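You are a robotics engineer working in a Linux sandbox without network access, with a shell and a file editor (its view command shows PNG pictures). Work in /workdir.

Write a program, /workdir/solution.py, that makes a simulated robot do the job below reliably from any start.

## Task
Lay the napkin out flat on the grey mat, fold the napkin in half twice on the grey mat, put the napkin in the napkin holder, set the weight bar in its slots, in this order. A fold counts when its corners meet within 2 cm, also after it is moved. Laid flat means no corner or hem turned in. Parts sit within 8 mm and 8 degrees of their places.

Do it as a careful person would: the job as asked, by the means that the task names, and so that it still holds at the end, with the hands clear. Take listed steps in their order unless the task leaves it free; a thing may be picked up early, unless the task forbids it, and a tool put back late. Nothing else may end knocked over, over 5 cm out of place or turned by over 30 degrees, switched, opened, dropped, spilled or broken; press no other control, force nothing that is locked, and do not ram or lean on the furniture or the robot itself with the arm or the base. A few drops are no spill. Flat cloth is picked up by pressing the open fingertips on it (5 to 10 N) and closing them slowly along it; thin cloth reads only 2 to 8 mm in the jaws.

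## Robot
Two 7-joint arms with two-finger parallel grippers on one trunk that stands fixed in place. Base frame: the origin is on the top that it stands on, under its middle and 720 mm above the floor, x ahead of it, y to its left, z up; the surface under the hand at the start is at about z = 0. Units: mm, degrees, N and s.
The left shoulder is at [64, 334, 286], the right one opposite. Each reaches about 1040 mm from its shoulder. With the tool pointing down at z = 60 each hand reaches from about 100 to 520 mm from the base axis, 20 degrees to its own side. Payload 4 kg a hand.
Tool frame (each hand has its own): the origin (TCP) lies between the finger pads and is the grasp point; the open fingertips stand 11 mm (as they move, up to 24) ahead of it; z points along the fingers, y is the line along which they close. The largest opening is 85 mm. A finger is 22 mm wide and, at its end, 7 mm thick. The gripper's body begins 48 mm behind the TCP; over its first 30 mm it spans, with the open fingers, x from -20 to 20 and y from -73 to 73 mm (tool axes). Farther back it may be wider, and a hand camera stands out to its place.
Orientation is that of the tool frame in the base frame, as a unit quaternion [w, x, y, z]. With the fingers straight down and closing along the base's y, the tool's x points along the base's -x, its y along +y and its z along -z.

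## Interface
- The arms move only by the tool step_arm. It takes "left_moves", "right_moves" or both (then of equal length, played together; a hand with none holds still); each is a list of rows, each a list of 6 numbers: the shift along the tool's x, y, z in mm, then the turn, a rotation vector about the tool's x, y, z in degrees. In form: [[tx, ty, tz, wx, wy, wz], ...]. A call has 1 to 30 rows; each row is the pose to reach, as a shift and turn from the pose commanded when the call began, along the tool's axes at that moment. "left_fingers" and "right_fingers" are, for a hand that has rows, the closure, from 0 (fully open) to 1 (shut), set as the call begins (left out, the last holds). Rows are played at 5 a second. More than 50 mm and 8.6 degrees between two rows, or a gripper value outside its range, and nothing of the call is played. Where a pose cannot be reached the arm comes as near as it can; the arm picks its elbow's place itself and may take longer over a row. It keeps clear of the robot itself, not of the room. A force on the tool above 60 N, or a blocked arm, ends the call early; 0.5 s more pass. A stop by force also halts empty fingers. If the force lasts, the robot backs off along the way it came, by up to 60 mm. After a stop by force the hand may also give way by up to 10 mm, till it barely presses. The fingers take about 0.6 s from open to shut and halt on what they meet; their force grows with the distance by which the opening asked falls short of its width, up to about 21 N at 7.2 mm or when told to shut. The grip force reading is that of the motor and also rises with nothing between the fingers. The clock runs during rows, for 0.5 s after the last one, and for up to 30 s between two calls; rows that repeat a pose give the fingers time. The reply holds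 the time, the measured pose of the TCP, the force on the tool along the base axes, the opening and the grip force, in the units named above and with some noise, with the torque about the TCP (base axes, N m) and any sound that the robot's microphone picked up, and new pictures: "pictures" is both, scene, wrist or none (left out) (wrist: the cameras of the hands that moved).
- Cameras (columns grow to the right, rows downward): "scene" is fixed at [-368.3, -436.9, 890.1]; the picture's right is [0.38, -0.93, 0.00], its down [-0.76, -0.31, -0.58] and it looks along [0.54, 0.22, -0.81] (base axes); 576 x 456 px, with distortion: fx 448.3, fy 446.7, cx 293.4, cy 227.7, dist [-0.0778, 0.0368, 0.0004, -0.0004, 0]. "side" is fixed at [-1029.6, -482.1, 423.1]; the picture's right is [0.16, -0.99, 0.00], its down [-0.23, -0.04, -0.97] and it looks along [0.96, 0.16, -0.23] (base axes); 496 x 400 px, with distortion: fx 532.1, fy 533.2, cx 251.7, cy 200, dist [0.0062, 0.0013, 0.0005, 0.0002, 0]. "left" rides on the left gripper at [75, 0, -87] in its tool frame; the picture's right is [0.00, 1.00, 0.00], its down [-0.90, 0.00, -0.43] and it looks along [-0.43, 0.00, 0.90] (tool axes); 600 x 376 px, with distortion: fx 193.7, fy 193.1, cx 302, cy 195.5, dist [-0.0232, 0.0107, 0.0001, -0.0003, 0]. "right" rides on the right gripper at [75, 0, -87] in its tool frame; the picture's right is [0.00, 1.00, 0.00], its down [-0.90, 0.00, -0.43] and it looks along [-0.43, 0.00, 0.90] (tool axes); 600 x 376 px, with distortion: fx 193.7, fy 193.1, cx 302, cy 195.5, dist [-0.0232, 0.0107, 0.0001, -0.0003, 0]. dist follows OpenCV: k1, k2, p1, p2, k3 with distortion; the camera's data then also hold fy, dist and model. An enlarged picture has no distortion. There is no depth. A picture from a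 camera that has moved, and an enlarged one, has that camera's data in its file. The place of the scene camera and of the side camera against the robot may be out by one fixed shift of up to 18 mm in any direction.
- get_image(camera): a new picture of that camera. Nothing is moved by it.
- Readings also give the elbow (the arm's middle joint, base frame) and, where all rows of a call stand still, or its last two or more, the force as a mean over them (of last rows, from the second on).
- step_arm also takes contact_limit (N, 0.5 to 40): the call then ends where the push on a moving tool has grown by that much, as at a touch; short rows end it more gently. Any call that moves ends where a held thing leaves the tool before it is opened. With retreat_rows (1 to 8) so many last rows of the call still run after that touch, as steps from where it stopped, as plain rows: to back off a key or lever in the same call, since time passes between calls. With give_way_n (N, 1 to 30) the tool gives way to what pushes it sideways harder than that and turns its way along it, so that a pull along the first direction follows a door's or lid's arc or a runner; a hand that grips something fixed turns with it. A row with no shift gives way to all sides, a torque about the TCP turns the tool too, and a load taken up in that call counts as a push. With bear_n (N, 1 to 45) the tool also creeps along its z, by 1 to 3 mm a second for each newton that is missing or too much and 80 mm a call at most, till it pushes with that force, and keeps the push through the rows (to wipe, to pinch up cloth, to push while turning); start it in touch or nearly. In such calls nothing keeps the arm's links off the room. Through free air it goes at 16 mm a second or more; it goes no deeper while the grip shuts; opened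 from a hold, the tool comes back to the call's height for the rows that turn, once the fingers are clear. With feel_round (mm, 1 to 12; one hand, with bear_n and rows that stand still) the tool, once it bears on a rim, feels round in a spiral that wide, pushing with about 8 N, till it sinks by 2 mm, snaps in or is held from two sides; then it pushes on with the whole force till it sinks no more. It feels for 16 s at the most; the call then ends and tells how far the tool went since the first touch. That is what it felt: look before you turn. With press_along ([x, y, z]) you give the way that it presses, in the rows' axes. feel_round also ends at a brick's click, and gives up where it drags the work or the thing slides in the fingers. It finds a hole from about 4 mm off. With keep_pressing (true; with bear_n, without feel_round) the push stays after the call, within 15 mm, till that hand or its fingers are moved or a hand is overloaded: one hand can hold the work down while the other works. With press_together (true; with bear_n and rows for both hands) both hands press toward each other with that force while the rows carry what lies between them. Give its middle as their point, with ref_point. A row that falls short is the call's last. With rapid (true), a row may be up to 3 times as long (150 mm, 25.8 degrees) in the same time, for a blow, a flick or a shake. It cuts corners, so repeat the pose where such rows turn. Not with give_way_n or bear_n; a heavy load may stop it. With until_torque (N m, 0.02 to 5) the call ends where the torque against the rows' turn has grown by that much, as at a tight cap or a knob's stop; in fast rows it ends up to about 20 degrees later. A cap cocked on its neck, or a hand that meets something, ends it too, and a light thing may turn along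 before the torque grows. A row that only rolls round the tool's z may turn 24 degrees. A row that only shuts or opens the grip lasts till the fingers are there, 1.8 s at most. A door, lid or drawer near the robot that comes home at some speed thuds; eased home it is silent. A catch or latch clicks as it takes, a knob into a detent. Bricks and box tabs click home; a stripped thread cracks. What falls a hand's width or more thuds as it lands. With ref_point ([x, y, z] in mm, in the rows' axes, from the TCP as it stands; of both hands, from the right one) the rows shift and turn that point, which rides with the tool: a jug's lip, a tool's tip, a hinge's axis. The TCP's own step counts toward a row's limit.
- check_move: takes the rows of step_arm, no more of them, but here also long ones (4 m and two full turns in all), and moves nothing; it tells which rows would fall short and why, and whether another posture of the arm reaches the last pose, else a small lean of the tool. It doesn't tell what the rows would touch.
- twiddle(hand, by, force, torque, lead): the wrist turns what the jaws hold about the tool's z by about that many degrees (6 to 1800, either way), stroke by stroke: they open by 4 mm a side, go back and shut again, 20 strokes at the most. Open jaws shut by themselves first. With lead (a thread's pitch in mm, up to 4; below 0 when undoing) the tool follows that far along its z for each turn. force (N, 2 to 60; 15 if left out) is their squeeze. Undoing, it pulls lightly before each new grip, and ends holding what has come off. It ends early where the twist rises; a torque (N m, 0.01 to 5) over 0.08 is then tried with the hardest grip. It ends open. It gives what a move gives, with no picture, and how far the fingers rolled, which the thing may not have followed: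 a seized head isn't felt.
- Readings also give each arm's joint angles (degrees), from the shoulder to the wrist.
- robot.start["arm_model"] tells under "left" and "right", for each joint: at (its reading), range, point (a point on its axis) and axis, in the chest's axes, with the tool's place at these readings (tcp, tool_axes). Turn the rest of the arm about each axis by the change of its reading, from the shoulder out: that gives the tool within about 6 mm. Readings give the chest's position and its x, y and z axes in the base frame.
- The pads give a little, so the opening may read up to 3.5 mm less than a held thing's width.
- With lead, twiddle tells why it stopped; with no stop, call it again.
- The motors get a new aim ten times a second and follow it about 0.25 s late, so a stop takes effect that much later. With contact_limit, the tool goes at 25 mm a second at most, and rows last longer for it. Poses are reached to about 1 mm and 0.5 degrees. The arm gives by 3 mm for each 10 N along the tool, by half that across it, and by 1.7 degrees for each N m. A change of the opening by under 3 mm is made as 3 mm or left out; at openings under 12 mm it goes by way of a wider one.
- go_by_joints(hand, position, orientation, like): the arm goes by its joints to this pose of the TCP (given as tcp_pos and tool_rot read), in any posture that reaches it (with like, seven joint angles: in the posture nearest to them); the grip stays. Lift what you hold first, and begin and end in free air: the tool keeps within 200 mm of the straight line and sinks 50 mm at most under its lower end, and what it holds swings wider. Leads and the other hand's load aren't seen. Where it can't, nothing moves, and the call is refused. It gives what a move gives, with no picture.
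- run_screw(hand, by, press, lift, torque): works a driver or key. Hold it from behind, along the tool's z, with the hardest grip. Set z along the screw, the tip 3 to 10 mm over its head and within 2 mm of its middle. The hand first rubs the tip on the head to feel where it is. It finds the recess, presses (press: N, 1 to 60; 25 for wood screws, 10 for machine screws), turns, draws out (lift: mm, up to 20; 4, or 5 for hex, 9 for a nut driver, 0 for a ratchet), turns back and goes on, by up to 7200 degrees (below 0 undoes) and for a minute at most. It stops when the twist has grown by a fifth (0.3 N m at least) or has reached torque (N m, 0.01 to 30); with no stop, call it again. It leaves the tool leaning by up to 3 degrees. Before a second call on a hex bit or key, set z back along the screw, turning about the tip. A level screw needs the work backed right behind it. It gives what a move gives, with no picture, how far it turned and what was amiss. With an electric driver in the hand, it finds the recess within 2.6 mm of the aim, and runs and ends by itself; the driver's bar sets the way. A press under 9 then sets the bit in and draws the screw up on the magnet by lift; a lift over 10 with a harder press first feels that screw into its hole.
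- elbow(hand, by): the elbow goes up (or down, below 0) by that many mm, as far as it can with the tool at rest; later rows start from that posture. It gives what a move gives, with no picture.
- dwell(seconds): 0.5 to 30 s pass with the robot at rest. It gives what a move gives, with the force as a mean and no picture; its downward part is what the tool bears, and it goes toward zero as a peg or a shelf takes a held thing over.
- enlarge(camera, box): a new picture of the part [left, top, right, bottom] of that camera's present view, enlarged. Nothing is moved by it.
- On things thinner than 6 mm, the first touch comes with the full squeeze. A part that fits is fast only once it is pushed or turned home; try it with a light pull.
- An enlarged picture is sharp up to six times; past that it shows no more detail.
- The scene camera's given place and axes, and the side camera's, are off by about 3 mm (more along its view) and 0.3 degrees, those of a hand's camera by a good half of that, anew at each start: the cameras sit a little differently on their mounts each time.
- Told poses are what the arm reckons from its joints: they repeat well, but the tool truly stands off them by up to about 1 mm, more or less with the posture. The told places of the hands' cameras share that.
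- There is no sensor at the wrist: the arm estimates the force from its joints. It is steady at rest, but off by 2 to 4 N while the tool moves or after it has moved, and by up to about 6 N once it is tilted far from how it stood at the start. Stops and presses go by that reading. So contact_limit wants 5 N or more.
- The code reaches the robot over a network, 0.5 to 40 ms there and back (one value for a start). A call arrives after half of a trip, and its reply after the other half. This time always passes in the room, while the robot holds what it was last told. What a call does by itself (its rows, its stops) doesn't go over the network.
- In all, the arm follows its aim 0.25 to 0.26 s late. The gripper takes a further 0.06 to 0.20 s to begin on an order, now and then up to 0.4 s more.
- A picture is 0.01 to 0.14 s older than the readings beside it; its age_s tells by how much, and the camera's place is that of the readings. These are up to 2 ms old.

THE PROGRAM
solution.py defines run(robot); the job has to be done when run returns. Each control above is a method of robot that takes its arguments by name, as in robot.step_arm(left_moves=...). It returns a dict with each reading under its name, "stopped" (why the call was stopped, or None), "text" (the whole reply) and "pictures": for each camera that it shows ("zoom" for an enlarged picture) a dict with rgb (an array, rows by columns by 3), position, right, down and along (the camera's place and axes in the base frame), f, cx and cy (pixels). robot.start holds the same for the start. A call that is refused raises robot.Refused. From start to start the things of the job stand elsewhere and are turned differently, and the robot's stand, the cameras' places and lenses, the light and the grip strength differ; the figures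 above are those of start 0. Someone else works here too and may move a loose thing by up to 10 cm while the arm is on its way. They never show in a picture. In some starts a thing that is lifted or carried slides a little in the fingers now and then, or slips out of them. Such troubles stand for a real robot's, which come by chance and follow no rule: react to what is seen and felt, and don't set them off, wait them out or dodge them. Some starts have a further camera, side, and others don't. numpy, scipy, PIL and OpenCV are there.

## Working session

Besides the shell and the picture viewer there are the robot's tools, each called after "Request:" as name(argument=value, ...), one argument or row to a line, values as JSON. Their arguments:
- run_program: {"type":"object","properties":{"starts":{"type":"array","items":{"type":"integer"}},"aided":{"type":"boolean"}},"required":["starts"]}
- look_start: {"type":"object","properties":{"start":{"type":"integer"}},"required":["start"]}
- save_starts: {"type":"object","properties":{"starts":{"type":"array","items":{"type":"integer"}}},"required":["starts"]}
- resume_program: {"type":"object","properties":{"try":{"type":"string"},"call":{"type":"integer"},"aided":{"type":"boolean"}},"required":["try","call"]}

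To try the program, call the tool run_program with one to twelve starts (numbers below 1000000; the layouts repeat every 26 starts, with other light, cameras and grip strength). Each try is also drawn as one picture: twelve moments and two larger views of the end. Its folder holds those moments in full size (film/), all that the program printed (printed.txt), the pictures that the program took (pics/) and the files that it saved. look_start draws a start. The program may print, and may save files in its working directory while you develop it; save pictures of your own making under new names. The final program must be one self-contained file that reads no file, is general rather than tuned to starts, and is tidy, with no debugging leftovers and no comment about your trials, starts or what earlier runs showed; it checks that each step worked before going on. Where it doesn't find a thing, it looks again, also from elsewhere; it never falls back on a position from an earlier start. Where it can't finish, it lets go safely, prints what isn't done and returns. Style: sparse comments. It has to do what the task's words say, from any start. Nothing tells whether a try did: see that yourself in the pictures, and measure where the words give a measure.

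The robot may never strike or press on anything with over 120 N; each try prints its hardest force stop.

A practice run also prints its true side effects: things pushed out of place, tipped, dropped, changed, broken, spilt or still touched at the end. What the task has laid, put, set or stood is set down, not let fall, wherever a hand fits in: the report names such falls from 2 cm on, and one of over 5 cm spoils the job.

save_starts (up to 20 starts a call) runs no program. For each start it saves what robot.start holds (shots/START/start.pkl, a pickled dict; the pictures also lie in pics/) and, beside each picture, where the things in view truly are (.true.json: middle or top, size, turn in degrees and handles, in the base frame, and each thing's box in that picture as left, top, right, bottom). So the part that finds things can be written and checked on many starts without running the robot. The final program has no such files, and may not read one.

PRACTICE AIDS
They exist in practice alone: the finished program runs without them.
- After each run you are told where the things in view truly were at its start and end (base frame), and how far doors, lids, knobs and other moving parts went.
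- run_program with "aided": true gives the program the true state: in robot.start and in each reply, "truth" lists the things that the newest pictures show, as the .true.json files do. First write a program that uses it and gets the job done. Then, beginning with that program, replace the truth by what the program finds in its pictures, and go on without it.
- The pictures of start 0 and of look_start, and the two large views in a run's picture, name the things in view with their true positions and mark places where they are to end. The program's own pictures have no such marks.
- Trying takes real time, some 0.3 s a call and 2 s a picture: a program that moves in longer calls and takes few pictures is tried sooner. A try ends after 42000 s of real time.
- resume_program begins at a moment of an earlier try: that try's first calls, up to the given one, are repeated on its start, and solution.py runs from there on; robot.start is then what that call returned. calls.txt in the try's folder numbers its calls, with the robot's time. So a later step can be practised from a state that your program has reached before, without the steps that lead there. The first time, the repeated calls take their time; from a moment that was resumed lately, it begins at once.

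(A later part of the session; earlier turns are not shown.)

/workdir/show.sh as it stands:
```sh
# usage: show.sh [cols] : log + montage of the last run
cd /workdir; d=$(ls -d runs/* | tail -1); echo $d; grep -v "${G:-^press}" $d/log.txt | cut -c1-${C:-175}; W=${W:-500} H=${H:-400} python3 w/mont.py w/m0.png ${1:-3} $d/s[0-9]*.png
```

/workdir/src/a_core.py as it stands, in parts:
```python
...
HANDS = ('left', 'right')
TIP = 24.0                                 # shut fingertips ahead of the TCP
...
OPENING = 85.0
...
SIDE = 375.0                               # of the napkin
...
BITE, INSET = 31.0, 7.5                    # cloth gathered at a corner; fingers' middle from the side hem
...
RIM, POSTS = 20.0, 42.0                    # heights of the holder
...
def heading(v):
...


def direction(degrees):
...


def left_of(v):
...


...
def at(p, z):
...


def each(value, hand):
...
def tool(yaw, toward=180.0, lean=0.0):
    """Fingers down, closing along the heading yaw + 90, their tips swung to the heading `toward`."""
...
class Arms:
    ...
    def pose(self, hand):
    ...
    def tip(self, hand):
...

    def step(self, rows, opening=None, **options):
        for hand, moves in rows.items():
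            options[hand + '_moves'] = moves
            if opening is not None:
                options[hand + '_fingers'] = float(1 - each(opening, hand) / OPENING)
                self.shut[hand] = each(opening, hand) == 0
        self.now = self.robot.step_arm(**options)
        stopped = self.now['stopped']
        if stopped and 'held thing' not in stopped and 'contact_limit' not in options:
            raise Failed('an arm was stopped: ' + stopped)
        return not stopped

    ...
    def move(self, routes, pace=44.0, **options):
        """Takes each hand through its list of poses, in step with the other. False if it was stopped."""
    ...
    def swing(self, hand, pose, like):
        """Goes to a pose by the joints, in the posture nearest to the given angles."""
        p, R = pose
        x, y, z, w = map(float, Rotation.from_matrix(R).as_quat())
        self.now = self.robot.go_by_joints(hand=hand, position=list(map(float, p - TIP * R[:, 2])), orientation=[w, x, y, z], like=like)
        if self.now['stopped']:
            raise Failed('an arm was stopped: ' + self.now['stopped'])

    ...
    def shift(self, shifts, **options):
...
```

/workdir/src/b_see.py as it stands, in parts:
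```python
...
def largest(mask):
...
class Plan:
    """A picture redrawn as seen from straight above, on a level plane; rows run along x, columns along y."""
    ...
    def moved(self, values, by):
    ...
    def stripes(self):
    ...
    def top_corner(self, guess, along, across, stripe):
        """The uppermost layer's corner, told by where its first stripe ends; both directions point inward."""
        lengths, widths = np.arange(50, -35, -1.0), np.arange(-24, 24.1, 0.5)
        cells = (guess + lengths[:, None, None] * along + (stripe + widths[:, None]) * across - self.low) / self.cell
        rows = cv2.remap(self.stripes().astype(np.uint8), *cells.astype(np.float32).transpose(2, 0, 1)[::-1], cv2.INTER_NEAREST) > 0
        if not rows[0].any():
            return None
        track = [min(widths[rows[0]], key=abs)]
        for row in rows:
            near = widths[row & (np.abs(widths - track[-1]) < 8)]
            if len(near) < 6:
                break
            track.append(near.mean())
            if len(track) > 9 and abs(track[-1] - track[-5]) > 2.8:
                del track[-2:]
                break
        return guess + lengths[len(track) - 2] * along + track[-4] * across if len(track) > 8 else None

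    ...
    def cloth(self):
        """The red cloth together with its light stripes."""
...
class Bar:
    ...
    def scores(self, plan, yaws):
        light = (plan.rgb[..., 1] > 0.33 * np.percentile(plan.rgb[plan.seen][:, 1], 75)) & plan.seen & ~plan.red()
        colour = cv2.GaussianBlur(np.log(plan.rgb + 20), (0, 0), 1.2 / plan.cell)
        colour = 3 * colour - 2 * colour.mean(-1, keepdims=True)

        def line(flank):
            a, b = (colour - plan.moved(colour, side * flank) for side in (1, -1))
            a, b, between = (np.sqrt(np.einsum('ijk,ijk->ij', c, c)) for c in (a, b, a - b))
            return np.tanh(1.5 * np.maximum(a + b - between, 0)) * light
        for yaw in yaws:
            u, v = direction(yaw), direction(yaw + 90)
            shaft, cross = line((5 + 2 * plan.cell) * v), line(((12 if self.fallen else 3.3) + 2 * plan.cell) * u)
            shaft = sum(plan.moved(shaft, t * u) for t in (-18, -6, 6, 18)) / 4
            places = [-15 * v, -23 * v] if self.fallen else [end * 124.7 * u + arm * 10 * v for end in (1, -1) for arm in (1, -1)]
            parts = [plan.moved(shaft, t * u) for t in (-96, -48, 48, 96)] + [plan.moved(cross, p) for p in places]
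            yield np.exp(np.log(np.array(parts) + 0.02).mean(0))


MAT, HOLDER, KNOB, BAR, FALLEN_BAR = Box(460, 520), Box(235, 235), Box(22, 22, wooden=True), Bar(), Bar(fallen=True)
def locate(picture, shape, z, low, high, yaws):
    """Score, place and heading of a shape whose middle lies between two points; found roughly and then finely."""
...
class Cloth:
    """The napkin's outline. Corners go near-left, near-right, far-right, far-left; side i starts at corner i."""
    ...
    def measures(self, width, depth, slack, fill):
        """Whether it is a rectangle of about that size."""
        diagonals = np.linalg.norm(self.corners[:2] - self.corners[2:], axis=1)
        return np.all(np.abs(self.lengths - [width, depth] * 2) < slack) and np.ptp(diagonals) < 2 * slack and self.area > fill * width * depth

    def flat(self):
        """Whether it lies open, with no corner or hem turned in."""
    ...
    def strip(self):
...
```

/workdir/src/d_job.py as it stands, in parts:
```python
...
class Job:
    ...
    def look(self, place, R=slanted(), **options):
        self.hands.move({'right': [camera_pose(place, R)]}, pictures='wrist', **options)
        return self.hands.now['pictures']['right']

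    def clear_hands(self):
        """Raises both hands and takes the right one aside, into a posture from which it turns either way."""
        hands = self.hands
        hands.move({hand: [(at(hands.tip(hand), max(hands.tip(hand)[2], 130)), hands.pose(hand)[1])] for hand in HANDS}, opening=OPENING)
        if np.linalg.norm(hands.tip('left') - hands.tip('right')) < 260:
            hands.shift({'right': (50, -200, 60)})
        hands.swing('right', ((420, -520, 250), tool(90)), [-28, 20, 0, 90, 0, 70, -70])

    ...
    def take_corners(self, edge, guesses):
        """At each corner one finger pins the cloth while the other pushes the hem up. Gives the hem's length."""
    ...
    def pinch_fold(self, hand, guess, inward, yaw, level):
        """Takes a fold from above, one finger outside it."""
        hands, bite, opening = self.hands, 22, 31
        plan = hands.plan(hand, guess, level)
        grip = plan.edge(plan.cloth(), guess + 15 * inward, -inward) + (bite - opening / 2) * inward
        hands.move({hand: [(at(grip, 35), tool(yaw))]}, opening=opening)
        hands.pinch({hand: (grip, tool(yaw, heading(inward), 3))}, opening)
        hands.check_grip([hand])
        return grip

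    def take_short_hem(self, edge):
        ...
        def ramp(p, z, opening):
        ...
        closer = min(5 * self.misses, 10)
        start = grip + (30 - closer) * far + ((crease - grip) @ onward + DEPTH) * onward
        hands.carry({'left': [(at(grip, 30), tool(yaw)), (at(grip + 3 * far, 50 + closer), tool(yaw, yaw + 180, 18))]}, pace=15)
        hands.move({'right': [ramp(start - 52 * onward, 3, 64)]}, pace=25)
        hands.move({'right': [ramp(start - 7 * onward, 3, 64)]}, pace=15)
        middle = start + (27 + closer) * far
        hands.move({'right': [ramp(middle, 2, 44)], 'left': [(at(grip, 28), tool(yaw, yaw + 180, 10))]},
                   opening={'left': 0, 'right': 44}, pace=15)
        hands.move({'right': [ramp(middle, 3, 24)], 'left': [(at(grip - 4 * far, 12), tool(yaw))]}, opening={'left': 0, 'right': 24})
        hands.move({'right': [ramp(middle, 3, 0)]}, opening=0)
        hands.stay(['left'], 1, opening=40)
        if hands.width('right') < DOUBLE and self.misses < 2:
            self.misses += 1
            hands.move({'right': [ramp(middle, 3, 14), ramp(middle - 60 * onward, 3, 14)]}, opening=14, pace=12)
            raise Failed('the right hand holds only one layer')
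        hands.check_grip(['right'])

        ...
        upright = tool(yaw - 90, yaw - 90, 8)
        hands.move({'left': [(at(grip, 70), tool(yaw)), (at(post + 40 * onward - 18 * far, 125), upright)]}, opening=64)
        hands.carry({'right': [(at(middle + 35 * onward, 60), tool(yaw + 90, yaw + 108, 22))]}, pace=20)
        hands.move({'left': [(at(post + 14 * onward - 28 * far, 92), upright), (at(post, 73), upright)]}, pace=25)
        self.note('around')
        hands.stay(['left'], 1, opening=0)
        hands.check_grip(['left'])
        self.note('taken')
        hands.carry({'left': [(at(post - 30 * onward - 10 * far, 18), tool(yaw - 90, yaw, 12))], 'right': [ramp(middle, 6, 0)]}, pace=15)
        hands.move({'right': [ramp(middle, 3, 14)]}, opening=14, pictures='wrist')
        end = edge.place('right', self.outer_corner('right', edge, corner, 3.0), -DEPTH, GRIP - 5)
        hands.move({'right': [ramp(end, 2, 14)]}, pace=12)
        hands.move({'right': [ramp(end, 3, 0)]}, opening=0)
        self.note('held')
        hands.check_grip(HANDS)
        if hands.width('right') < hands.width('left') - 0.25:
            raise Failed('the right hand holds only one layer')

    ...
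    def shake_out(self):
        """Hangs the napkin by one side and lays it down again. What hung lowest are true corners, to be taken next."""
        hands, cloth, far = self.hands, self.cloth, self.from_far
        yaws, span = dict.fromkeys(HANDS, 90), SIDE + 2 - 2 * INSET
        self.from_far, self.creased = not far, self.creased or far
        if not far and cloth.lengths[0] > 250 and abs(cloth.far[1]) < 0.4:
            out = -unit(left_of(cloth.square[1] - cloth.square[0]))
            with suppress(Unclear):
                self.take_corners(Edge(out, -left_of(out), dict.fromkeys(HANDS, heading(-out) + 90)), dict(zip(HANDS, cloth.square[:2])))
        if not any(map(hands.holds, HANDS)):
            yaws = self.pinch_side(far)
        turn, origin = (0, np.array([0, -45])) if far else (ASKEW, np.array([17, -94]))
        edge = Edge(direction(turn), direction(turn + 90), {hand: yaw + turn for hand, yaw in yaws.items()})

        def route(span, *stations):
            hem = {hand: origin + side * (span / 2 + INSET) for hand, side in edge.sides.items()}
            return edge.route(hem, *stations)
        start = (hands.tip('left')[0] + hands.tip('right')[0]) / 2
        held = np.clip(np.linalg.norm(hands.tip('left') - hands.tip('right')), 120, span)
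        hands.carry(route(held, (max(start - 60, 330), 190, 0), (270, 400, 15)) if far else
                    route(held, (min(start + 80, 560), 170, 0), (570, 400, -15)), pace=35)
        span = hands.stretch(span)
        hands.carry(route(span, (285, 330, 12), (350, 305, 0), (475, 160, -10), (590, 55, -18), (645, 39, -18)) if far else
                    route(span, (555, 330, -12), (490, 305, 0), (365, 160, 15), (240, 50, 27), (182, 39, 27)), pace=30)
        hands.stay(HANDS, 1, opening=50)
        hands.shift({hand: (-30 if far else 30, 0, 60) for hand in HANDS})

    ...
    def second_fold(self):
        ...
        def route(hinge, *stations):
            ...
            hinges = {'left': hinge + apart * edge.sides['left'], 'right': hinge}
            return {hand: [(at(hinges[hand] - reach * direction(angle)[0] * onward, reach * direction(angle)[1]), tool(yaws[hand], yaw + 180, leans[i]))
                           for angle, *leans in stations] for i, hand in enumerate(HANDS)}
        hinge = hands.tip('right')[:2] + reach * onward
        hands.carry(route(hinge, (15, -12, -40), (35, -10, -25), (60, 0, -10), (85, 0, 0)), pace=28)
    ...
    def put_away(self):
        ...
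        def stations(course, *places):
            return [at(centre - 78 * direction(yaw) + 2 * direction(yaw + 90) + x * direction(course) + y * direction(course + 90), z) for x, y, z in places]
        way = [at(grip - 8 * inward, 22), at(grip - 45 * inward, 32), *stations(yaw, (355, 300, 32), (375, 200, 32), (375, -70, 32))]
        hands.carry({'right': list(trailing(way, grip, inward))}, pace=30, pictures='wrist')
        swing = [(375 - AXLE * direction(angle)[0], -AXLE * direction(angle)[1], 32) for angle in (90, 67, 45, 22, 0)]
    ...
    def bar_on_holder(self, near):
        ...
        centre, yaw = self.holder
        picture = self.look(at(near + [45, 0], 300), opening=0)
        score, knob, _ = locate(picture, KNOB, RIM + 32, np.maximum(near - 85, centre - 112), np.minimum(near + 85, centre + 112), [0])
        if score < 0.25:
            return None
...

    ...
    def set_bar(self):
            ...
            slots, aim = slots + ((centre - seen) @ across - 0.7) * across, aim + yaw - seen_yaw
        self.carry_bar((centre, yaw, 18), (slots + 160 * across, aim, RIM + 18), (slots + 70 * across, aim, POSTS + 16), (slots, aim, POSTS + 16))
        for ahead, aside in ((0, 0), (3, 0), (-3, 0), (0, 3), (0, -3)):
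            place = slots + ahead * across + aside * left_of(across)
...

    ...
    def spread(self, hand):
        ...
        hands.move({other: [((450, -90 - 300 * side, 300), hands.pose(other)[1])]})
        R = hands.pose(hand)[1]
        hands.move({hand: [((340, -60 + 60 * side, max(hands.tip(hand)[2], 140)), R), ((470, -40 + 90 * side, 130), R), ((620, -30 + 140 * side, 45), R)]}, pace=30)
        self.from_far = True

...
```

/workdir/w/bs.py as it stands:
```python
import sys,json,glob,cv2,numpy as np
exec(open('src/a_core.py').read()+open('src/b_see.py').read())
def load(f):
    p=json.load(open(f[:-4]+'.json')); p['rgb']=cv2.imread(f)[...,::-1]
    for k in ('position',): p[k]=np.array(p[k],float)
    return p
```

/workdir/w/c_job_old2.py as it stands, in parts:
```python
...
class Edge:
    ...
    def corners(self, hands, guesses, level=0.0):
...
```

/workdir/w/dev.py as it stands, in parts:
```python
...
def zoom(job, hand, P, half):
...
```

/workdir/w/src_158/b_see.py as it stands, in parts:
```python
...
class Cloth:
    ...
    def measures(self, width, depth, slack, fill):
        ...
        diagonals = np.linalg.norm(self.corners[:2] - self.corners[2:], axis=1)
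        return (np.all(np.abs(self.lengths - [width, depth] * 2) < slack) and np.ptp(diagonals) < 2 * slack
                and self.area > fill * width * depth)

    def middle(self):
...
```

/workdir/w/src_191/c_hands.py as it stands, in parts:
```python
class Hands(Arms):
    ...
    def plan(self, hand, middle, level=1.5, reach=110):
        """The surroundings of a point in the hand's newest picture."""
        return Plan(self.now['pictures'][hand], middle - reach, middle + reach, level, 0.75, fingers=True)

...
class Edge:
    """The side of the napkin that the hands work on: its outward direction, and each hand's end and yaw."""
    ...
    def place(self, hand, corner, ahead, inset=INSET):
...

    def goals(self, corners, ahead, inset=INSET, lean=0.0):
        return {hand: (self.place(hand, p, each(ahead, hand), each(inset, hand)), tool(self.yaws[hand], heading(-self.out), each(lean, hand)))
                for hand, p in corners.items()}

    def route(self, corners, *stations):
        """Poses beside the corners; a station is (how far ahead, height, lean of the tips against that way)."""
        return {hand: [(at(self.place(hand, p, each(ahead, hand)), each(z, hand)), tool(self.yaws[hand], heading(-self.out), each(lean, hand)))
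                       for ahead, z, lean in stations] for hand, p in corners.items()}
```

```bash
cd /workdir && python3 - <<'PY'
def edit(p,*pairs):
    s=open(p).read()
    for a,b in pairs:
        assert s.count(a)==1,(p,a,s.count(a))
        s=s.replace(a,b)
    open(p,'w').write(s)
edit('src/a_core.py',
("""        self.now = self.robot.go_by_joints(hand=hand, position=list(map(float, p - TIP * R[:, 2])), orientation=[w, x, y, z], like=like)
""","""        position = list(map(float, p - TIP * R[:, 2]))
        self.now = self.robot.go_by_joints(hand=hand, position=position, orientation=[w, x, y, z], like=like)
"""),
("""    def step(self, rows, opening=None, **options):""","""    def picture(self, hand):
        return self.now['pictures'][hand]

    def step(self, rows, opening=None, **options):"""))
edit('src/b_see.py',
("""        rows = cv2.remap(self.stripes().astype(np.uint8), *cells.astype(np.float32).transpose(2, 0, 1)[::-1], cv2.INTER_NEAREST) > 0
""","""        i, j = cells.astype(np.float32).transpose(2, 0, 1)
        rows = cv2.remap(self.stripes().astype(np.uint8), j, i, cv2.INTER_NEAREST) > 0
"""),
("""            places = [-15 * v, -23 * v] if self.fallen else [end * 124.7 * u + arm * 10 * v for end in (1, -1) for arm in (1, -1)]
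            parts = [plan.moved(shaft, t * u) for t in (-96, -48, 48, 96)] + [plan.moved(cross, p) for p in places]
""","""            places = ((0, -15), (0, -23)) if self.fallen else product((124.7, -124.7), (10, -10))
            parts = [plan.moved(shaft, t * u) for t in (-96, -48, 48, 96)]
            parts += [plan.moved(cross, t * u + s * v) for t, s in places]
"""),
("""        return np.all(np.abs(self.lengths - [width, depth] * 2) < slack) and np.ptp(diagonals) < 2 * slack and self.area > fill * width * depth
""","""        return (np.all(np.abs(self.lengths - [width, depth] * 2) < slack) and np.ptp(diagonals) < 2 * slack
                and self.area > fill * width * depth)
"""))
edit('src/c_hands.py',
("""    def goals(self, corners, ahead, inset=INSET, lean=0.0):
        return {hand: (self.place(hand, p, each(ahead, hand), each(inset, hand)), tool(self.yaws[hand], heading(-self.out), each(lean, hand)))
                for hand, p in corners.items()}
""","""    def goals(self, corners, ahead, inset=INSET):
        return {hand: (self.place(hand, p, ahead, each(inset, hand)), tool(self.yaws[hand])) for hand, p in corners.items()}
"""),
("""        return {hand: [(at(self.place(hand, p, each(ahead, hand)), each(z, hand)), tool(self.yaws[hand], heading(-self.out), each(lean, hand)))
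""","""        return {hand: [(at(self.place(hand, p, each(ahead, hand)), z), tool(self.yaws[hand], heading(-self.out), lean))
"""),
("Plan(self.now['pictures'][hand],","Plan(self.picture(hand),"))
edit('src/d_job.py',
("""        hands.move({hand: [(at(hands.tip(hand), max(hands.tip(hand)[2], 130)), hands.pose(hand)[1])] for hand in HANDS}, opening=OPENING)
""","""        hands.shift({hand: (0, 0, max(130 - hands.tip(hand)[2], 0)) for hand in HANDS}, opening=OPENING)
"""),
("""tool(yaw))]}, opening={'left': 0, 'right': 24})""","""tool(yaw))]},
                   opening={'left': 0, 'right': 24})"""),
("""tool(yaw - 90, yaw, 12))], 'right': [ramp(middle, 6, 0)]}, pace=15)""","""tool(yaw - 90, yaw, 12))],
                     'right': [ramp(middle, 6, 0)]}, pace=15)"""),
("""            with suppress(Unclear):
                self.take_corners(Edge(out, -left_of(out), dict.fromkeys(HANDS, heading(-out) + 90)), dict(zip(HANDS, cloth.square[:2])))
""","""            edge = Edge(out, -left_of(out), dict.fromkeys(HANDS, heading(-out) + 90))
            with suppress(Unclear):
                self.take_corners(edge, dict(zip(HANDS, cloth.square[:2])))
"""),
("""reach * direction(angle)[1]), tool(yaws[hand], yaw + 180, leans[i]))
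                           for angle, *leans in stations] for i, hand in enumerate(HANDS)}""","""reach * direction(angle)[1]),
                            tool(yaws[hand], yaw + 180, leans[i])) for angle, *leans in stations]
                    for i, hand in enumerate(HANDS)}"""),
("""            return [at(centre - 78 * direction(yaw) + 2 * direction(yaw + 90) + x * direction(course) + y * direction(course + 90), z) for x, y, z in places]
        way = [at(grip - 8 * inward, 22), at(grip - 45 * inward, 32), *stations(yaw, (355, 300, 32), (375, 200, 32), (375, -70, 32))]
""","""            goal = centre - 78 * direction(yaw) + 2 * direction(yaw + 90)
            return [at(goal + x * direction(course) + y * direction(course + 90), z) for x, y, z in places]
        way = [at(grip - 8 * inward, 22), at(grip - 45 * inward, 32)]
        way += stations(yaw, (355, 300, 32), (375, 200, 32), (375, -70, 32))
"""),
("""        score, knob, _ = locate(picture, KNOB, RIM + 32, np.maximum(near - 85, centre - 112), np.minimum(near + 85, centre + 112), [0])
""","""        low, high = np.maximum(near - 85, centre - 112), np.minimum(near + 85, centre + 112)
        score, knob, _ = locate(picture, KNOB, RIM + 32, low, high, [0])
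"""),
("""(slots + 160 * across, aim, RIM + 18), (slots + 70""","""(slots + 160 * across, aim, RIM + 18),
                       (slots + 70"""),
("""        R = hands.pose(hand)[1]
        hands.move({hand: [((340, -60 + 60 * side, max(hands.tip(hand)[2], 140)), R), ((470, -40 + 90 * side, 130), R), ((620, -30 + 140 * side, 45), R)]}, pace=30)
""","""        tip, R = hands.pose(hand)
        way = (340, -60 + 60 * side, max(tip[2], 140)), (470, -40 + 90 * side, 130), (620, -30 + 140 * side, 45)
        hands.move({hand: [(p, R) for p in way]}, pace=30)
"""))
s=open('src/d_job.py').read().replace("hands.now['pictures']['right']","hands.picture('right')"); open('src/d_job.py','w').write(s)
PY
awk 'length>128 {print FILENAME":"FNR": "$0}' src/*.py; grep -n "\.goals(\|\.route(" src/d_job.py | cut -c1-150; sh mk.sh; grep -n "note\|log(" solution.py | grep -v "np.log"; python3 -m pyflakes solution.py 2>&1 | head -5; cp solution.py w/final_196.py; rm -rf w/src_196; cp -r src w/src_196
```

```text
src/d_job.py:437:         score, centre, along = locate(self.hands.picture('right'), shape, shape.height, centre - reach, centre + reach, headings)
81:            hands.hover(edge.goals({hand: corners[hand] for hand in lacking}, ahead), bite + 6)
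199:            return edge.route(hem, *stations)
262:        hands.carry(edge.route(corners, (-8, 170, 0), (-8, 300, 0), (27, 372, 0)), pace=35)
263:        hands.carry(edge.route(corners, (2, 337, 0), (-58, 312, 0), (-148, 232, 12), (-238, 140, 24)), pace=28)
264:        hands.carry(edge.route(corners, (-178, 150, 12), (-118, 110, 0)), pace=28, pictures='wrist')
272:            hands.carry(edge.route(aims, station), pace=22, **options)
274:        hands.move({hand: [(at(p, 50), R)] for hand, (p, R) in edge.goals(aims, -22, 10).items()})
276:        hands.press(edge.goals(aims, -22, 10), 0, 6.0, 2.0)
278:        hands.hover(edge.goals(corners, -15, {'left': -5, 'right': 65}), OPENING, 110)
1229 solution.py
python3.13: No module named pyflakes
```

Request:
run_program(
  starts=[156,157,158,159,160,161,162,163,164,165,166,167],
)

```text
start 156: the program ran to its end; ended at 396 s after 186 calls; force stops 0; side effects: none; picture: runs/196_start156/film.png
truly, at the start (base frame, mm): napkin middle [184.0, -89.0, 10.0], its own corners [[99.0, 96.0, 8.0], [20.0, -163.0, 1.0], [156.0, -241.0, 4.0], [326.0, 29.0, 2.0]], 57% lying open; grey mat top [182.0, -180.0, 0.0], turned -90.0 degrees; napkin holder top [100.0, -580.0, 4.0], turned -90.0 degrees; weight bar middle [299.0, -519.0, 17.0], turned -112.0 degrees; napkin holder middle [100.0, -580.0, 21.0], turned -90.0 degrees
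truly, at the end (base frame, mm): napkin middle [95.0, -577.0, 9.0], its own corners [[187.0, -666.0, 5.0], [182.0, -657.0, 9.0], [190.0, -659.0, 8.0], [189.0, -667.0, 5.0]], 26% lying open; grey mat top [182.0, -180.0, 0.0], turned -90.0 degrees; napkin holder top [100.0, -580.0, 4.0], turned -90.0 degrees; weight bar middle [100.0, -581.0, 35.0], turned -90.0 degrees; napkin holder middle [100.0, -580.0, 21.0], turned -90.0 degrees

start 157: the program ran to its end; ended at 384 s after 195 calls; force stops 0; side effects: none; picture: runs/196_start157/film.png
truly, at the start (base frame, mm): napkin middle [239.0, -159.0, 11.0], its own corners [[129.0, 10.0, 8.0], [87.0, -256.0, 1.0], [210.0, -273.0, 13.0], [341.0, -21.0, 1.0]], 53% lying open; napkin holder top [100.0, -580.0, 4.0], turned -90.0 degrees; weight bar middle [267.0, -630.0, 17.0], turned 90.0 degrees; napkin holder middle [100.0, -580.0, 21.0], turned -90.0 degrees
truly, at the end (base frame, mm): napkin middle [96.0, -577.0, 9.0], its own corners [[191.0, -666.0, 6.0], [185.0, -670.0, 5.0], [195.0, -643.0, 6.0], [177.0, -672.0, 5.0]], 25% lying open; grey mat top [182.0, -180.0, 0.0], turned -90.0 degrees; napkin holder top [100.0, -580.0, 4.0], turned -90.0 degrees; weight bar middle [101.0, -582.0, 35.0], turned 90.0 degrees; napkin holder middle [100.0, -580.0, 21.0], turned -90.0 degrees

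start 158: the program ran to its end; ended at 434 s after 214 calls; force stops 0; side effects: none; picture: runs/196_start158/film.png
truly, at the start (base frame, mm): napkin middle [209.0, -63.0, 10.0], its own corners [[65.0, 79.0, 1.0], [72.0, -196.0, 1.0], [211.0, -198.0, 12.0], [352.0, 112.0, 24.0]], 56% lying open; grey mat top [182.0, -180.0, 0.0], turned -90.0 degrees; napkin holder top [100.0, -580.0, 4.0], turned -90.0 degrees; weight bar middle [273.0, -563.0, 17.0], turned -83.0 degrees; napkin holder middle [100.0, -580.0, 21.0], turned -90.0 degrees
truly, at the end (base frame, mm): napkin middle [98.0, -583.0, 8.0], its own corners [[189.0, -674.0, 5.0], [178.0, -668.0, 10.0], [188.0, -671.0, 10.0], [188.0, -680.0, 5.0]], 26% lying open; grey mat top [182.0, -180.0, 0.0], turned -90.0 degrees; napkin holder top [100.0, -580.0, 4.0], turned -90.0 degrees; weight bar middle [101.0, -579.0, 35.0], turned -90.0 degrees; napkin holder middle [100.0, -580.0, 21.0], turned -90.0 degrees

start 159: the program ran to its end; ended at 343 s after 172 calls; force stops 0; side effects: none; picture: runs/196_start159/film.png
truly, at the start (base frame, mm): napkin middle [221.0, -142.0, 11.0], its own corners [[81.0, -4.0, 1.0], [103.0, -277.0, 1.0], [221.0, -274.0, 2.0], [278.0, 8.0, 2.0]], 53% lying open; grey mat top [182.0, -180.0, 0.0], turned -90.0 degrees; napkin holder top [100.0, -580.0, 4.0], turned -90.0 degrees; weight bar middle [293.0, -529.0, 17.0], turned -82.0 degrees
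truly, at the end (base frame, mm): napkin middle [103.0, -576.0, 8.0], its own corners [[195.0, -658.0, 5.0], [187.0, -661.0, 11.0], [202.0, -659.0, 12.0], [203.0, -662.0, 5.0]], 27% lying open; grey mat top [182.0, -180.0, 0.0], turned -90.0 degrees; napkin holder top [100.0, -580.0, 4.0], turned -90.0 degrees; weight bar middle [100.0, -580.0, 35.0], turned -90.0 degrees; napkin holder middle [100.0, -580.0, 21.0], turned -90.0 degrees

start 160: the program ran to its end; ended at 429 s after 211 calls; force stops 0; side effects: none; picture: runs/196_start160/film.png
truly, at the start (base frame, mm): napkin middle [215.0, -120.0, 10.0], its own corners [[74.0, 35.0, 1.0], [73.0, -244.0, 1.0], [212.0, -250.0, 13.0], [299.0, 18.0, 2.0]], 57% lying open; grey mat top [182.0, -180.0, 0.0], turned -90.0 degrees; napkin holder top [100.0, -580.0, 4.0], turned -90.0 degrees; weight bar middle [283.0, -641.0, 17.0], turned 79.0 degrees; napkin holder middle [100.0, -580.0, 21.0], turned -90.0 degrees
truly, at the end (base frame, mm): napkin middle [99.0, -578.0, 8.0], its own corners [[188.0, -668.0, 5.0], [182.0, -668.0, 13.0], [184.0, -663.0, 13.0], [185.0, -674.0, 5.0]], 26% lying open; grey mat top [182.0, -180.0, 0.0], turned -90.0 degrees; napkin holder top [100.0, -580.0, 4.0], turned -90.0 degrees; weight bar middle [101.0, -581.0, 35.0], turned 90.0 degrees; napkin holder middle [100.0, -580.0, 21.0], turned -90.0 degrees

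start 161: the program ran to its end; ended at 2403 s after 974 calls; force stops 0; side effects: none; picture: runs/196_start161/film.png
truly, at the start (base frame, mm): napkin middle [235.0, -65.0, 12.0], its own corners [[85.0, 71.0, 14.0], [97.0, -201.0, 1.0], [256.0, -192.0, 2.0], [367.0, 108.0, 3.0]], 56% lying open; grey mat top [182.0, -130.0, 0.0], turned -90.0 degrees; napkin holder top [100.0, -530.0, 4.0], turned -90.0 degrees; weight bar middle [296.0, -474.0, 17.0], turned -77.0 degrees
truly, at the end (base frame, mm): napkin middle [200.0, -111.0, 2.0], its own corners [[362.0, -328.0, 6.0], [26.0, -245.0, 1.0], [94.0, 87.0, 2.0], [372.0, 25.0, 1.0]], 87% lying open; grey mat top [182.0, -130.0, 0.0], turned -90.0 degrees; napkin holder top [100.0, -530.0, 4.0], turned -90.0 degrees; weight bar middle [598.0, -571.0, 17.0], turned 90.0 degrees; napkin holder middle [100.0, -530.0, 21.0], turned -90.0 degrees; plate rack leaflet middle [404.0, 170.0, -172.0], turned -90.0 degrees
Not done: lay the napkin flat and fold it; fold it again; put it in the holder; set the weight bar in its slots
Troubles: the right hand holds only one layer; an arm could not reach its place

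start 162: the program ran to its end; ended at 524 s after 248 calls; force stops 0; side effects: none; picture: runs/196_start162/film.png
truly, at the start (base frame, mm): napkin middle [223.0, -140.0, 10.0], its own corners [[77.0, 4.0, 1.0], [87.0, -268.0, 1.0], [228.0, -286.0, 1.0], [293.0, 24.0, 1.0]], 55% lying open; grey mat top [182.0, -180.0, 0.0], turned -90.0 degrees; napkin holder top [100.0, -580.0, 4.0], turned -90.0 degrees; weight bar middle [298.0, -495.0, 17.0], turned -94.0 degrees; napkin holder middle [100.0, -580.0, 21.0], turned -90.0 degrees
truly, at the end (base frame, mm): napkin middle [109.0, -582.0, 8.0], its own corners [[197.0, -673.0, 5.0], [196.0, -667.0, 9.0], [199.0, -673.0, 8.0], [198.0, -675.0, 6.0]], 26% lying open; grey mat top [182.0, -180.0, 0.0], turned -90.0 degrees; napkin holder top [100.0, -580.0, 4.0], turned -90.0 degrees; weight bar middle [100.0, -582.0, 35.0], turned -90.0 degrees; napkin holder middle [100.0, -580.0, 21.0], turned -90.0 degrees

start 163: the program ran to its end; ended at 343 s after 171 calls; force stops 0; side effects: none; picture: runs/196_start163/film.png
truly, at the start (base frame, mm): napkin middle [267.0, -108.0, 11.0], its own corners [[80.0, -24.0, 1.0], [197.0, -272.0, 1.0], [341.0, -230.0, 4.0], [317.0, 104.0, 4.0]], 58% lying open; grey mat top [182.0, -180.0, 0.0], turned -90.0 degrees; napkin holder top [100.0, -580.0, 4.0], turned -90.0 degrees; weight bar middle [271.0, -450.0, 17.0], turned -79.0 degrees; napkin holder middle [100.0, -580.0, 21.0], turned -90.0 degrees
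truly, at the end (base frame, mm): napkin middle [96.0, -579.0, 8.0], its own corners [[180.0, -679.0, 5.0], [179.0, -667.0, 9.0], [179.0, -669.0, 8.0], [181.0, -677.0, 6.0]], 26% lying open; grey mat top [182.0, -180.0, 0.0], turned -90.0 degrees; napkin holder top [100.0, -580.0, 4.0], turned -90.0 degrees; weight bar middle [100.0, -579.0, 35.0], turned -90.0 degrees; napkin holder middle [100.0, -580.0, 21.0], turned -90.0 degrees

start 164: the program ran to its end; ended at 427 s after 208 calls; force stops 0; side effects: none; picture: runs/196_start164/film.png
truly, at the start (base frame, mm): napkin middle [208.0, -118.0, 11.0], its own corners [[108.0, 52.0, 1.0], [57.0, -217.0, 1.0], [187.0, -249.0, 6.0], [298.0, 14.0, 1.0]], 52% lying open; grey mat top [182.0, -180.0, 0.0], turned -90.0 degrees; napkin holder top [100.0, -580.0, 4.0], turned -90.0 degrees; weight bar middle [275.0, -477.0, 17.0], turned -91.0 degrees; napkin holder middle [100.0, -580.0, 21.0], turned -90.0 degrees
truly, at the end (base frame, mm): napkin middle [96.0, -580.0, 8.0], its own corners [[183.0, -673.0, 5.0], [181.0, -664.0, 8.0], [191.0, -667.0, 9.0], [189.0, -671.0, 6.0]], 26% lying open; grey mat top [182.0, -180.0, 0.0], turned -90.0 degrees; napkin holder top [100.0, -580.0, 4.0], turned -90.0 degrees; weight bar middle [100.0, -582.0, 35.0], turned -90.0 degrees; napkin holder middle [100.0, -580.0, 21.0], turned -90.0 degrees

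start 165: the program ran to its end; ended at 454 s after 227 calls; force stops 0; side effects: none; picture: runs/196_start165/film.png
truly, at the start (base frame, mm): napkin middle [263.0, -126.0, 12.0], its own corners [[169.0, 49.0, 1.0], [106.0, -214.0, 1.0], [229.0, -245.0, 19.0], [394.0, 11.0, 32.0]], 51% lying open; grey mat top [182.0, -180.0, 0.0], turned -90.0 degrees; napkin holder top [100.0, -580.0, 4.0], turned -90.0 degrees; weight bar middle [274.0, -534.0, 17.0], turned -89.0 degrees; napkin holder middle [100.0, -580.0, 21.0], turned -90.0 degrees
truly, at the end (base frame, mm): napkin middle [96.0, -579.0, 8.0], its own corners [[182.0, -670.0, 5.0], [182.0, -664.0, 10.0], [189.0, -669.0, 9.0], [186.0, -676.0, 5.0]], 26% lying open; grey mat top [182.0, -180.0, 0.0], turned -90.0 degrees; napkin holder top [100.0, -580.0, 4.0], turned -90.0 degrees; weight bar middle [100.0, -582.0, 35.0], turned 90.0 degrees; napkin holder middle [100.0, -580.0, 21.0], turned -90.0 degrees

start 166: the program ran to its end; ended at 407 s after 205 calls; force stops 0; side effects: none; picture: runs/196_start166/film.png
truly, at the start (base frame, mm): napkin middle [213.0, -107.0, 10.0], its own corners [[58.0, 20.0, 1.0], [100.0, -248.0, 1.0], [217.0, -226.0, 25.0], [264.0, 46.0, 2.0]], 54% lying open; grey mat top [182.0, -180.0, 0.0], turned -90.0 degrees; napkin holder top [100.0, -580.0, 4.0], turned -90.0 degrees; weight bar middle [275.0, -670.0, 17.0], turned 80.0 degrees; napkin holder middle [100.0, -580.0, 21.0], turned -90.0 degrees
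truly, at the end (base frame, mm): napkin middle [103.0, -586.0, 8.0], its own corners [[191.0, -678.0, 5.0], [183.0, -671.0, 12.0], [196.0, -670.0, 11.0], [194.0, -682.0, 5.0]], 27% lying open; grey mat top [182.0, -180.0, 0.0], turned -90.0 degrees; napkin holder top [100.0, -580.0, 4.0], turned -90.0 degrees; weight bar middle [100.0, -580.0, 35.0], turned 90.0 degrees; napkin holder middle [100.0, -580.0, 21.0], turned -90.0 degrees

start 167: the program ran to its end; ended at 488 s after 249 calls; force stops 0; side effects: none; picture: runs/196_start167/film.png
truly, at the start (base frame, mm): napkin middle [199.0, -152.0, 10.0], its own corners [[139.0, 38.0, 1.0], [30.0, -213.0, 1.0], [144.0, -271.0, 18.0], [402.0, -52.0, 21.0]], 54% lying open; grey mat top [182.0, -180.0, 0.0], turned -90.0 degrees; napkin holder top [100.0, -580.0, 4.0], turned -90.0 degrees; weight bar middle [298.0, -572.0, 17.0], turned -77.0 degrees
truly, at the end (base frame, mm): napkin middle [99.0, -576.0, 8.0], its own corners [[190.0, -667.0, 5.0], [182.0, -661.0, 9.0], [189.0, -664.0, 9.0], [190.0, -669.0, 6.0]], 27% lying open; grey mat top [182.0, -180.0, 0.0], turned -90.0 degrees; napkin holder top [100.0, -580.0, 4.0], turned -90.0 degrees; weight bar middle [100.0, -583.0, 35.0], turned -90.0 degrees; napkin holder middle [100.0, -580.0, 21.0], turned -90.0 degrees
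```

```bash
cd /workdir; cat runs/196_start157/printed.txt | head; ls runs/196_start157/pics/*.png | wc -l; ls runs/196_start157/pics/*.png | xargs -n1 basename | tr '\n' ' '; echo; ls runs/196_start161/pics/*zoom*.png | wc -l; ls runs/196_start161/pics/*.png | xargs -n1 basename | head -70 | tr '\n' ' '; cat w/mont.py
```

```text
57
000_left.png 000_right.png 000_scene.png 000_side.png 005_zoom.png 006_right.png 007_right.png 011_right.png 021_zoom.png 022_left.png 022_right.png 034_zoom.png 035_left.png 035_right.png 053_zoom.png 054_left.png 054_right.png 065_zoom.png 066_left.png 066_right.png 078_zoom.png 079_left.png 079_right.png 088_left.png 088_right.png 089_left.png 089_right.png 098_left.png 098_right.png 103_zoom.png 105_left.png 105_right.png 133_zoom.png 135_left.png 135_right.png 154_right.png 160_left.png 160_right.png 169_zoom.png 170_right.png 172_right.png 174_right.png 186_right.png 192_right.png 193_right.png 200_right.png 203_right.png 204_right.png 205_right.png 207_right.png 210_right.png 219_right.png 220_right.png 221_right.png 222_right.png 226_right.png 232_right.png 
71
000_left.png 000_right.png 000_scene.png 000_side.png 006_zoom.png 007_right.png 008_right.png 012_right.png 023_zoom.png 024_left.png 024_right.png 036_zoom.png 037_left.png 037_right.png 055_zoom.png 056_left.png 056_right.png 067_zoom.png 068_left.png 068_right.png 079_zoom.png 080_left.png 080_right.png 090_left.png 090_right.png 091_left.png 091_right.png 1006_zoom.png 1007_left.png 1007_right.png 1015_zoom.png 1016_left.png 1016_right.png 101_left.png 101_right.png 1025_zoom.png 1026_left.png 1026_right.png 1028_left.png 1028_right.png 1041_zoom.png 1042_left.png 1042_right.png 106_zoom.png 108_left.png 108_right.png 128_right.png 140_zoom.png 143_left.png 143_right.png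 168_zoom.png 171_left.png 171_right.png 186_zoom.png 188_left.png 188_right.png 195_right.png 210_zoom.png 212_left.png 212_right.png 228_zoom.png 229_left.png 229_right.png 244_zoom.png 246_left.png 246_right.png 263_zoom.png 264_left.png 264_right.png 266_left.png import sys, cv2, numpy as np, os
out, cols, files = sys.argv[1], int(sys.argv[2]), sys.argv[3:]
W = int(os.environ.get('W', 600)); H = int(os.environ.get('H', 400))
ims = []
for f in files:
    im = cv2.imread(f); s = min(W / im.shape[1], H / im.shape[0])
    im = cv2.resize(im, None, fx=s, fy=s, interpolation=cv2.INTER_AREA if s < 1 else cv2.INTER_CUBIC)
    c = np.zeros((H, W, 3), np.uint8); c[:im.shape[0], :im.shape[1]] = im[:H, :W]
    lab = os.path.basename(f)[:-4]
    if os.environ.get('D'): lab = f.split('/')[1] + ' ' + lab
    cv2.putText(c, lab, (4, 14), 0, 0.5, (0, 0, 0), 3); cv2.putText(c, lab, (4, 14), 0, 0.5, (0, 255, 255), 1)
    ims.append(c)
while len(ims) % cols: ims.append(ims[0] * 0)
cv2.imwrite(out, np.vstack([np.hstack(ims[i:i + cols]) for i in range(0, len(ims), cols)]))xargs: basename: terminated by signal 13
```

View /workdir/runs/196_start157/film.png

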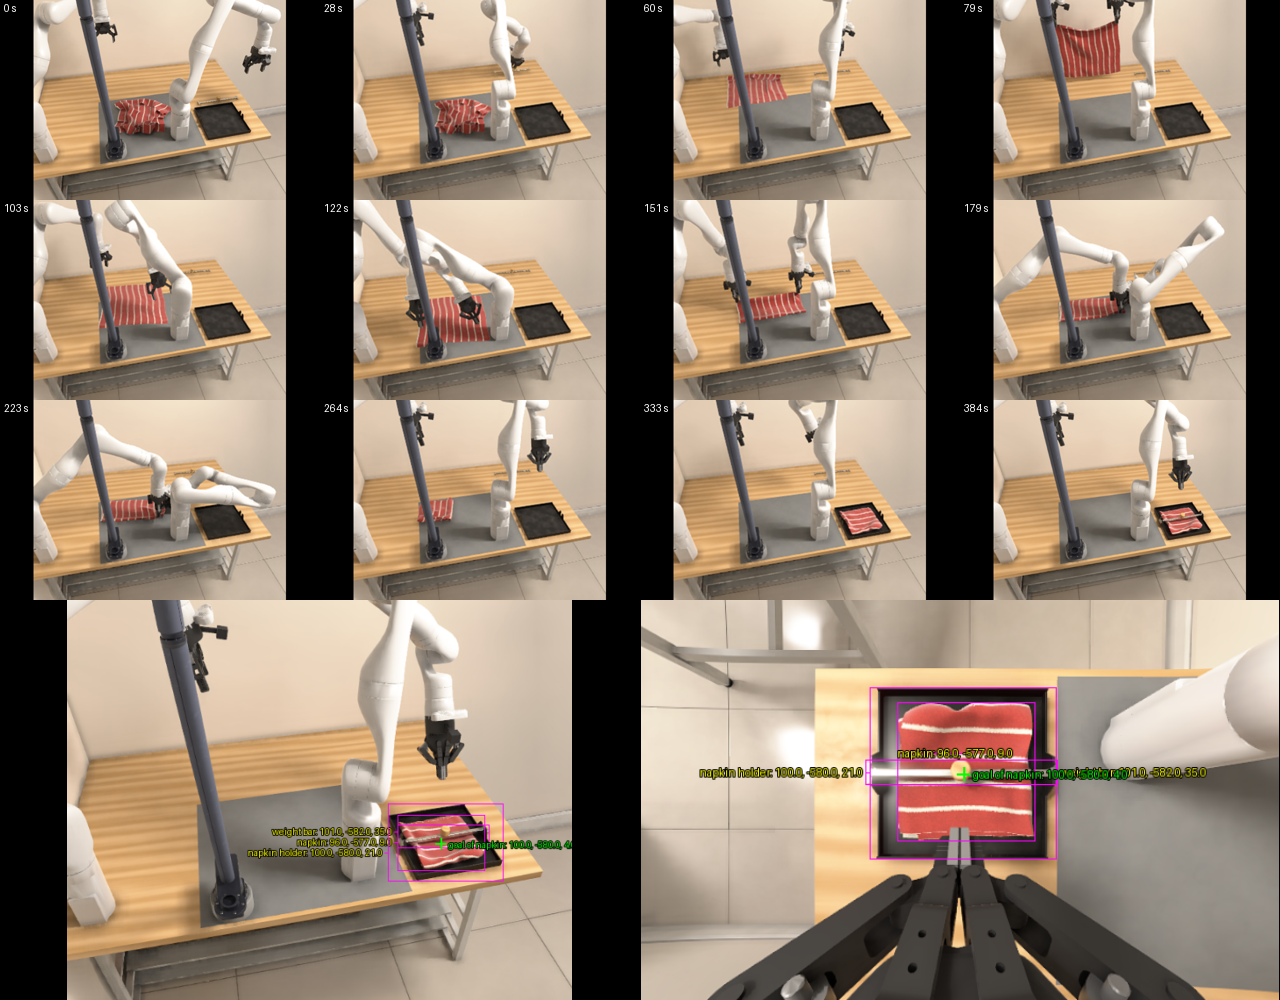

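```bash
cd /workdir && cat > w/sv.py <<'PY'
exec(open('w/bs.py').read())
d=sys.argv[1]; a,b=int(sys.argv[2]),int(sys.argv[3]); cols=int(sys.argv[4])
num=lambda f:int(f.split('/')[-1].split('_')[0])
fs=sorted(glob.glob('runs/%s/pics/*zoom.png'%d),key=num)[a:b]; tiles=[]
for f in fs:
    p=load(f); P=Plan(p,(-40,-440),(720,240),2.0); c=Cloth(P,largest(P.cloth()))
    im=np.clip(P.rgb,0,255).astype(np.uint8)[::-1,::-1,::-1].copy(); W=1280//cols
    im=cv2.resize(im,(W,int(W*380/340)),interpolation=cv2.INTER_AREA)
    cv2.putText(im,'%d %s%s%s %.2f'%(num(f),'F'*bool(c.flat()),'S'*bool(c.strip()),'e'*bool(c.even),c.area/SIDE**2),(3,14),0,0.5,(255,0,0),1); tiles.append(im)
while len(tiles)%cols: tiles.append(tiles[0]*0)
cv2.imwrite(sys.argv[5],np.vstack([np.hstack(tiles[i:i+cols]) for i in range(0,len(tiles),cols)]))
PY
python3 w/sv.py 196_start161 4 32 7 w/m1.png
python3 - <<'PY'
exec(open('w/bs.py').read())
d='runs/196_start157/pics/'; tiles=[]
def T(n,c,h,z):
    P=Plan(load(d+n+'.png'),np.array(c)-h,np.array(c)+h,z,2*h/320); im=np.clip(P.rgb,0,255).astype(np.uint8)[::-1,::-1,::-1][:320,:320].copy(); cv2.putText(im,n,(3,14),0,0.5,(255,0,0),1); tiles.append(im)
T('098_right',(370,-270),70,3);T('103_zoom',(300,-110),220,3);T('133_zoom',(300,-110),220,3);T('154_right',(350,-270),90,3)
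tiles.append(cv2.resize(cv2.imread(d+'160_right.png')[40:360,140:460],(320,320)))
T('169_zoom',(300,-20),130,5);T('193_right',(100,-580),130,8);T('200_right',(100,-580),130,8)
cv2.imwrite('w/m0.png',np.vstack([np.hstack(tiles[i:i+4]) for i in (0,4)]))
PY
```

```text
(no output)
```

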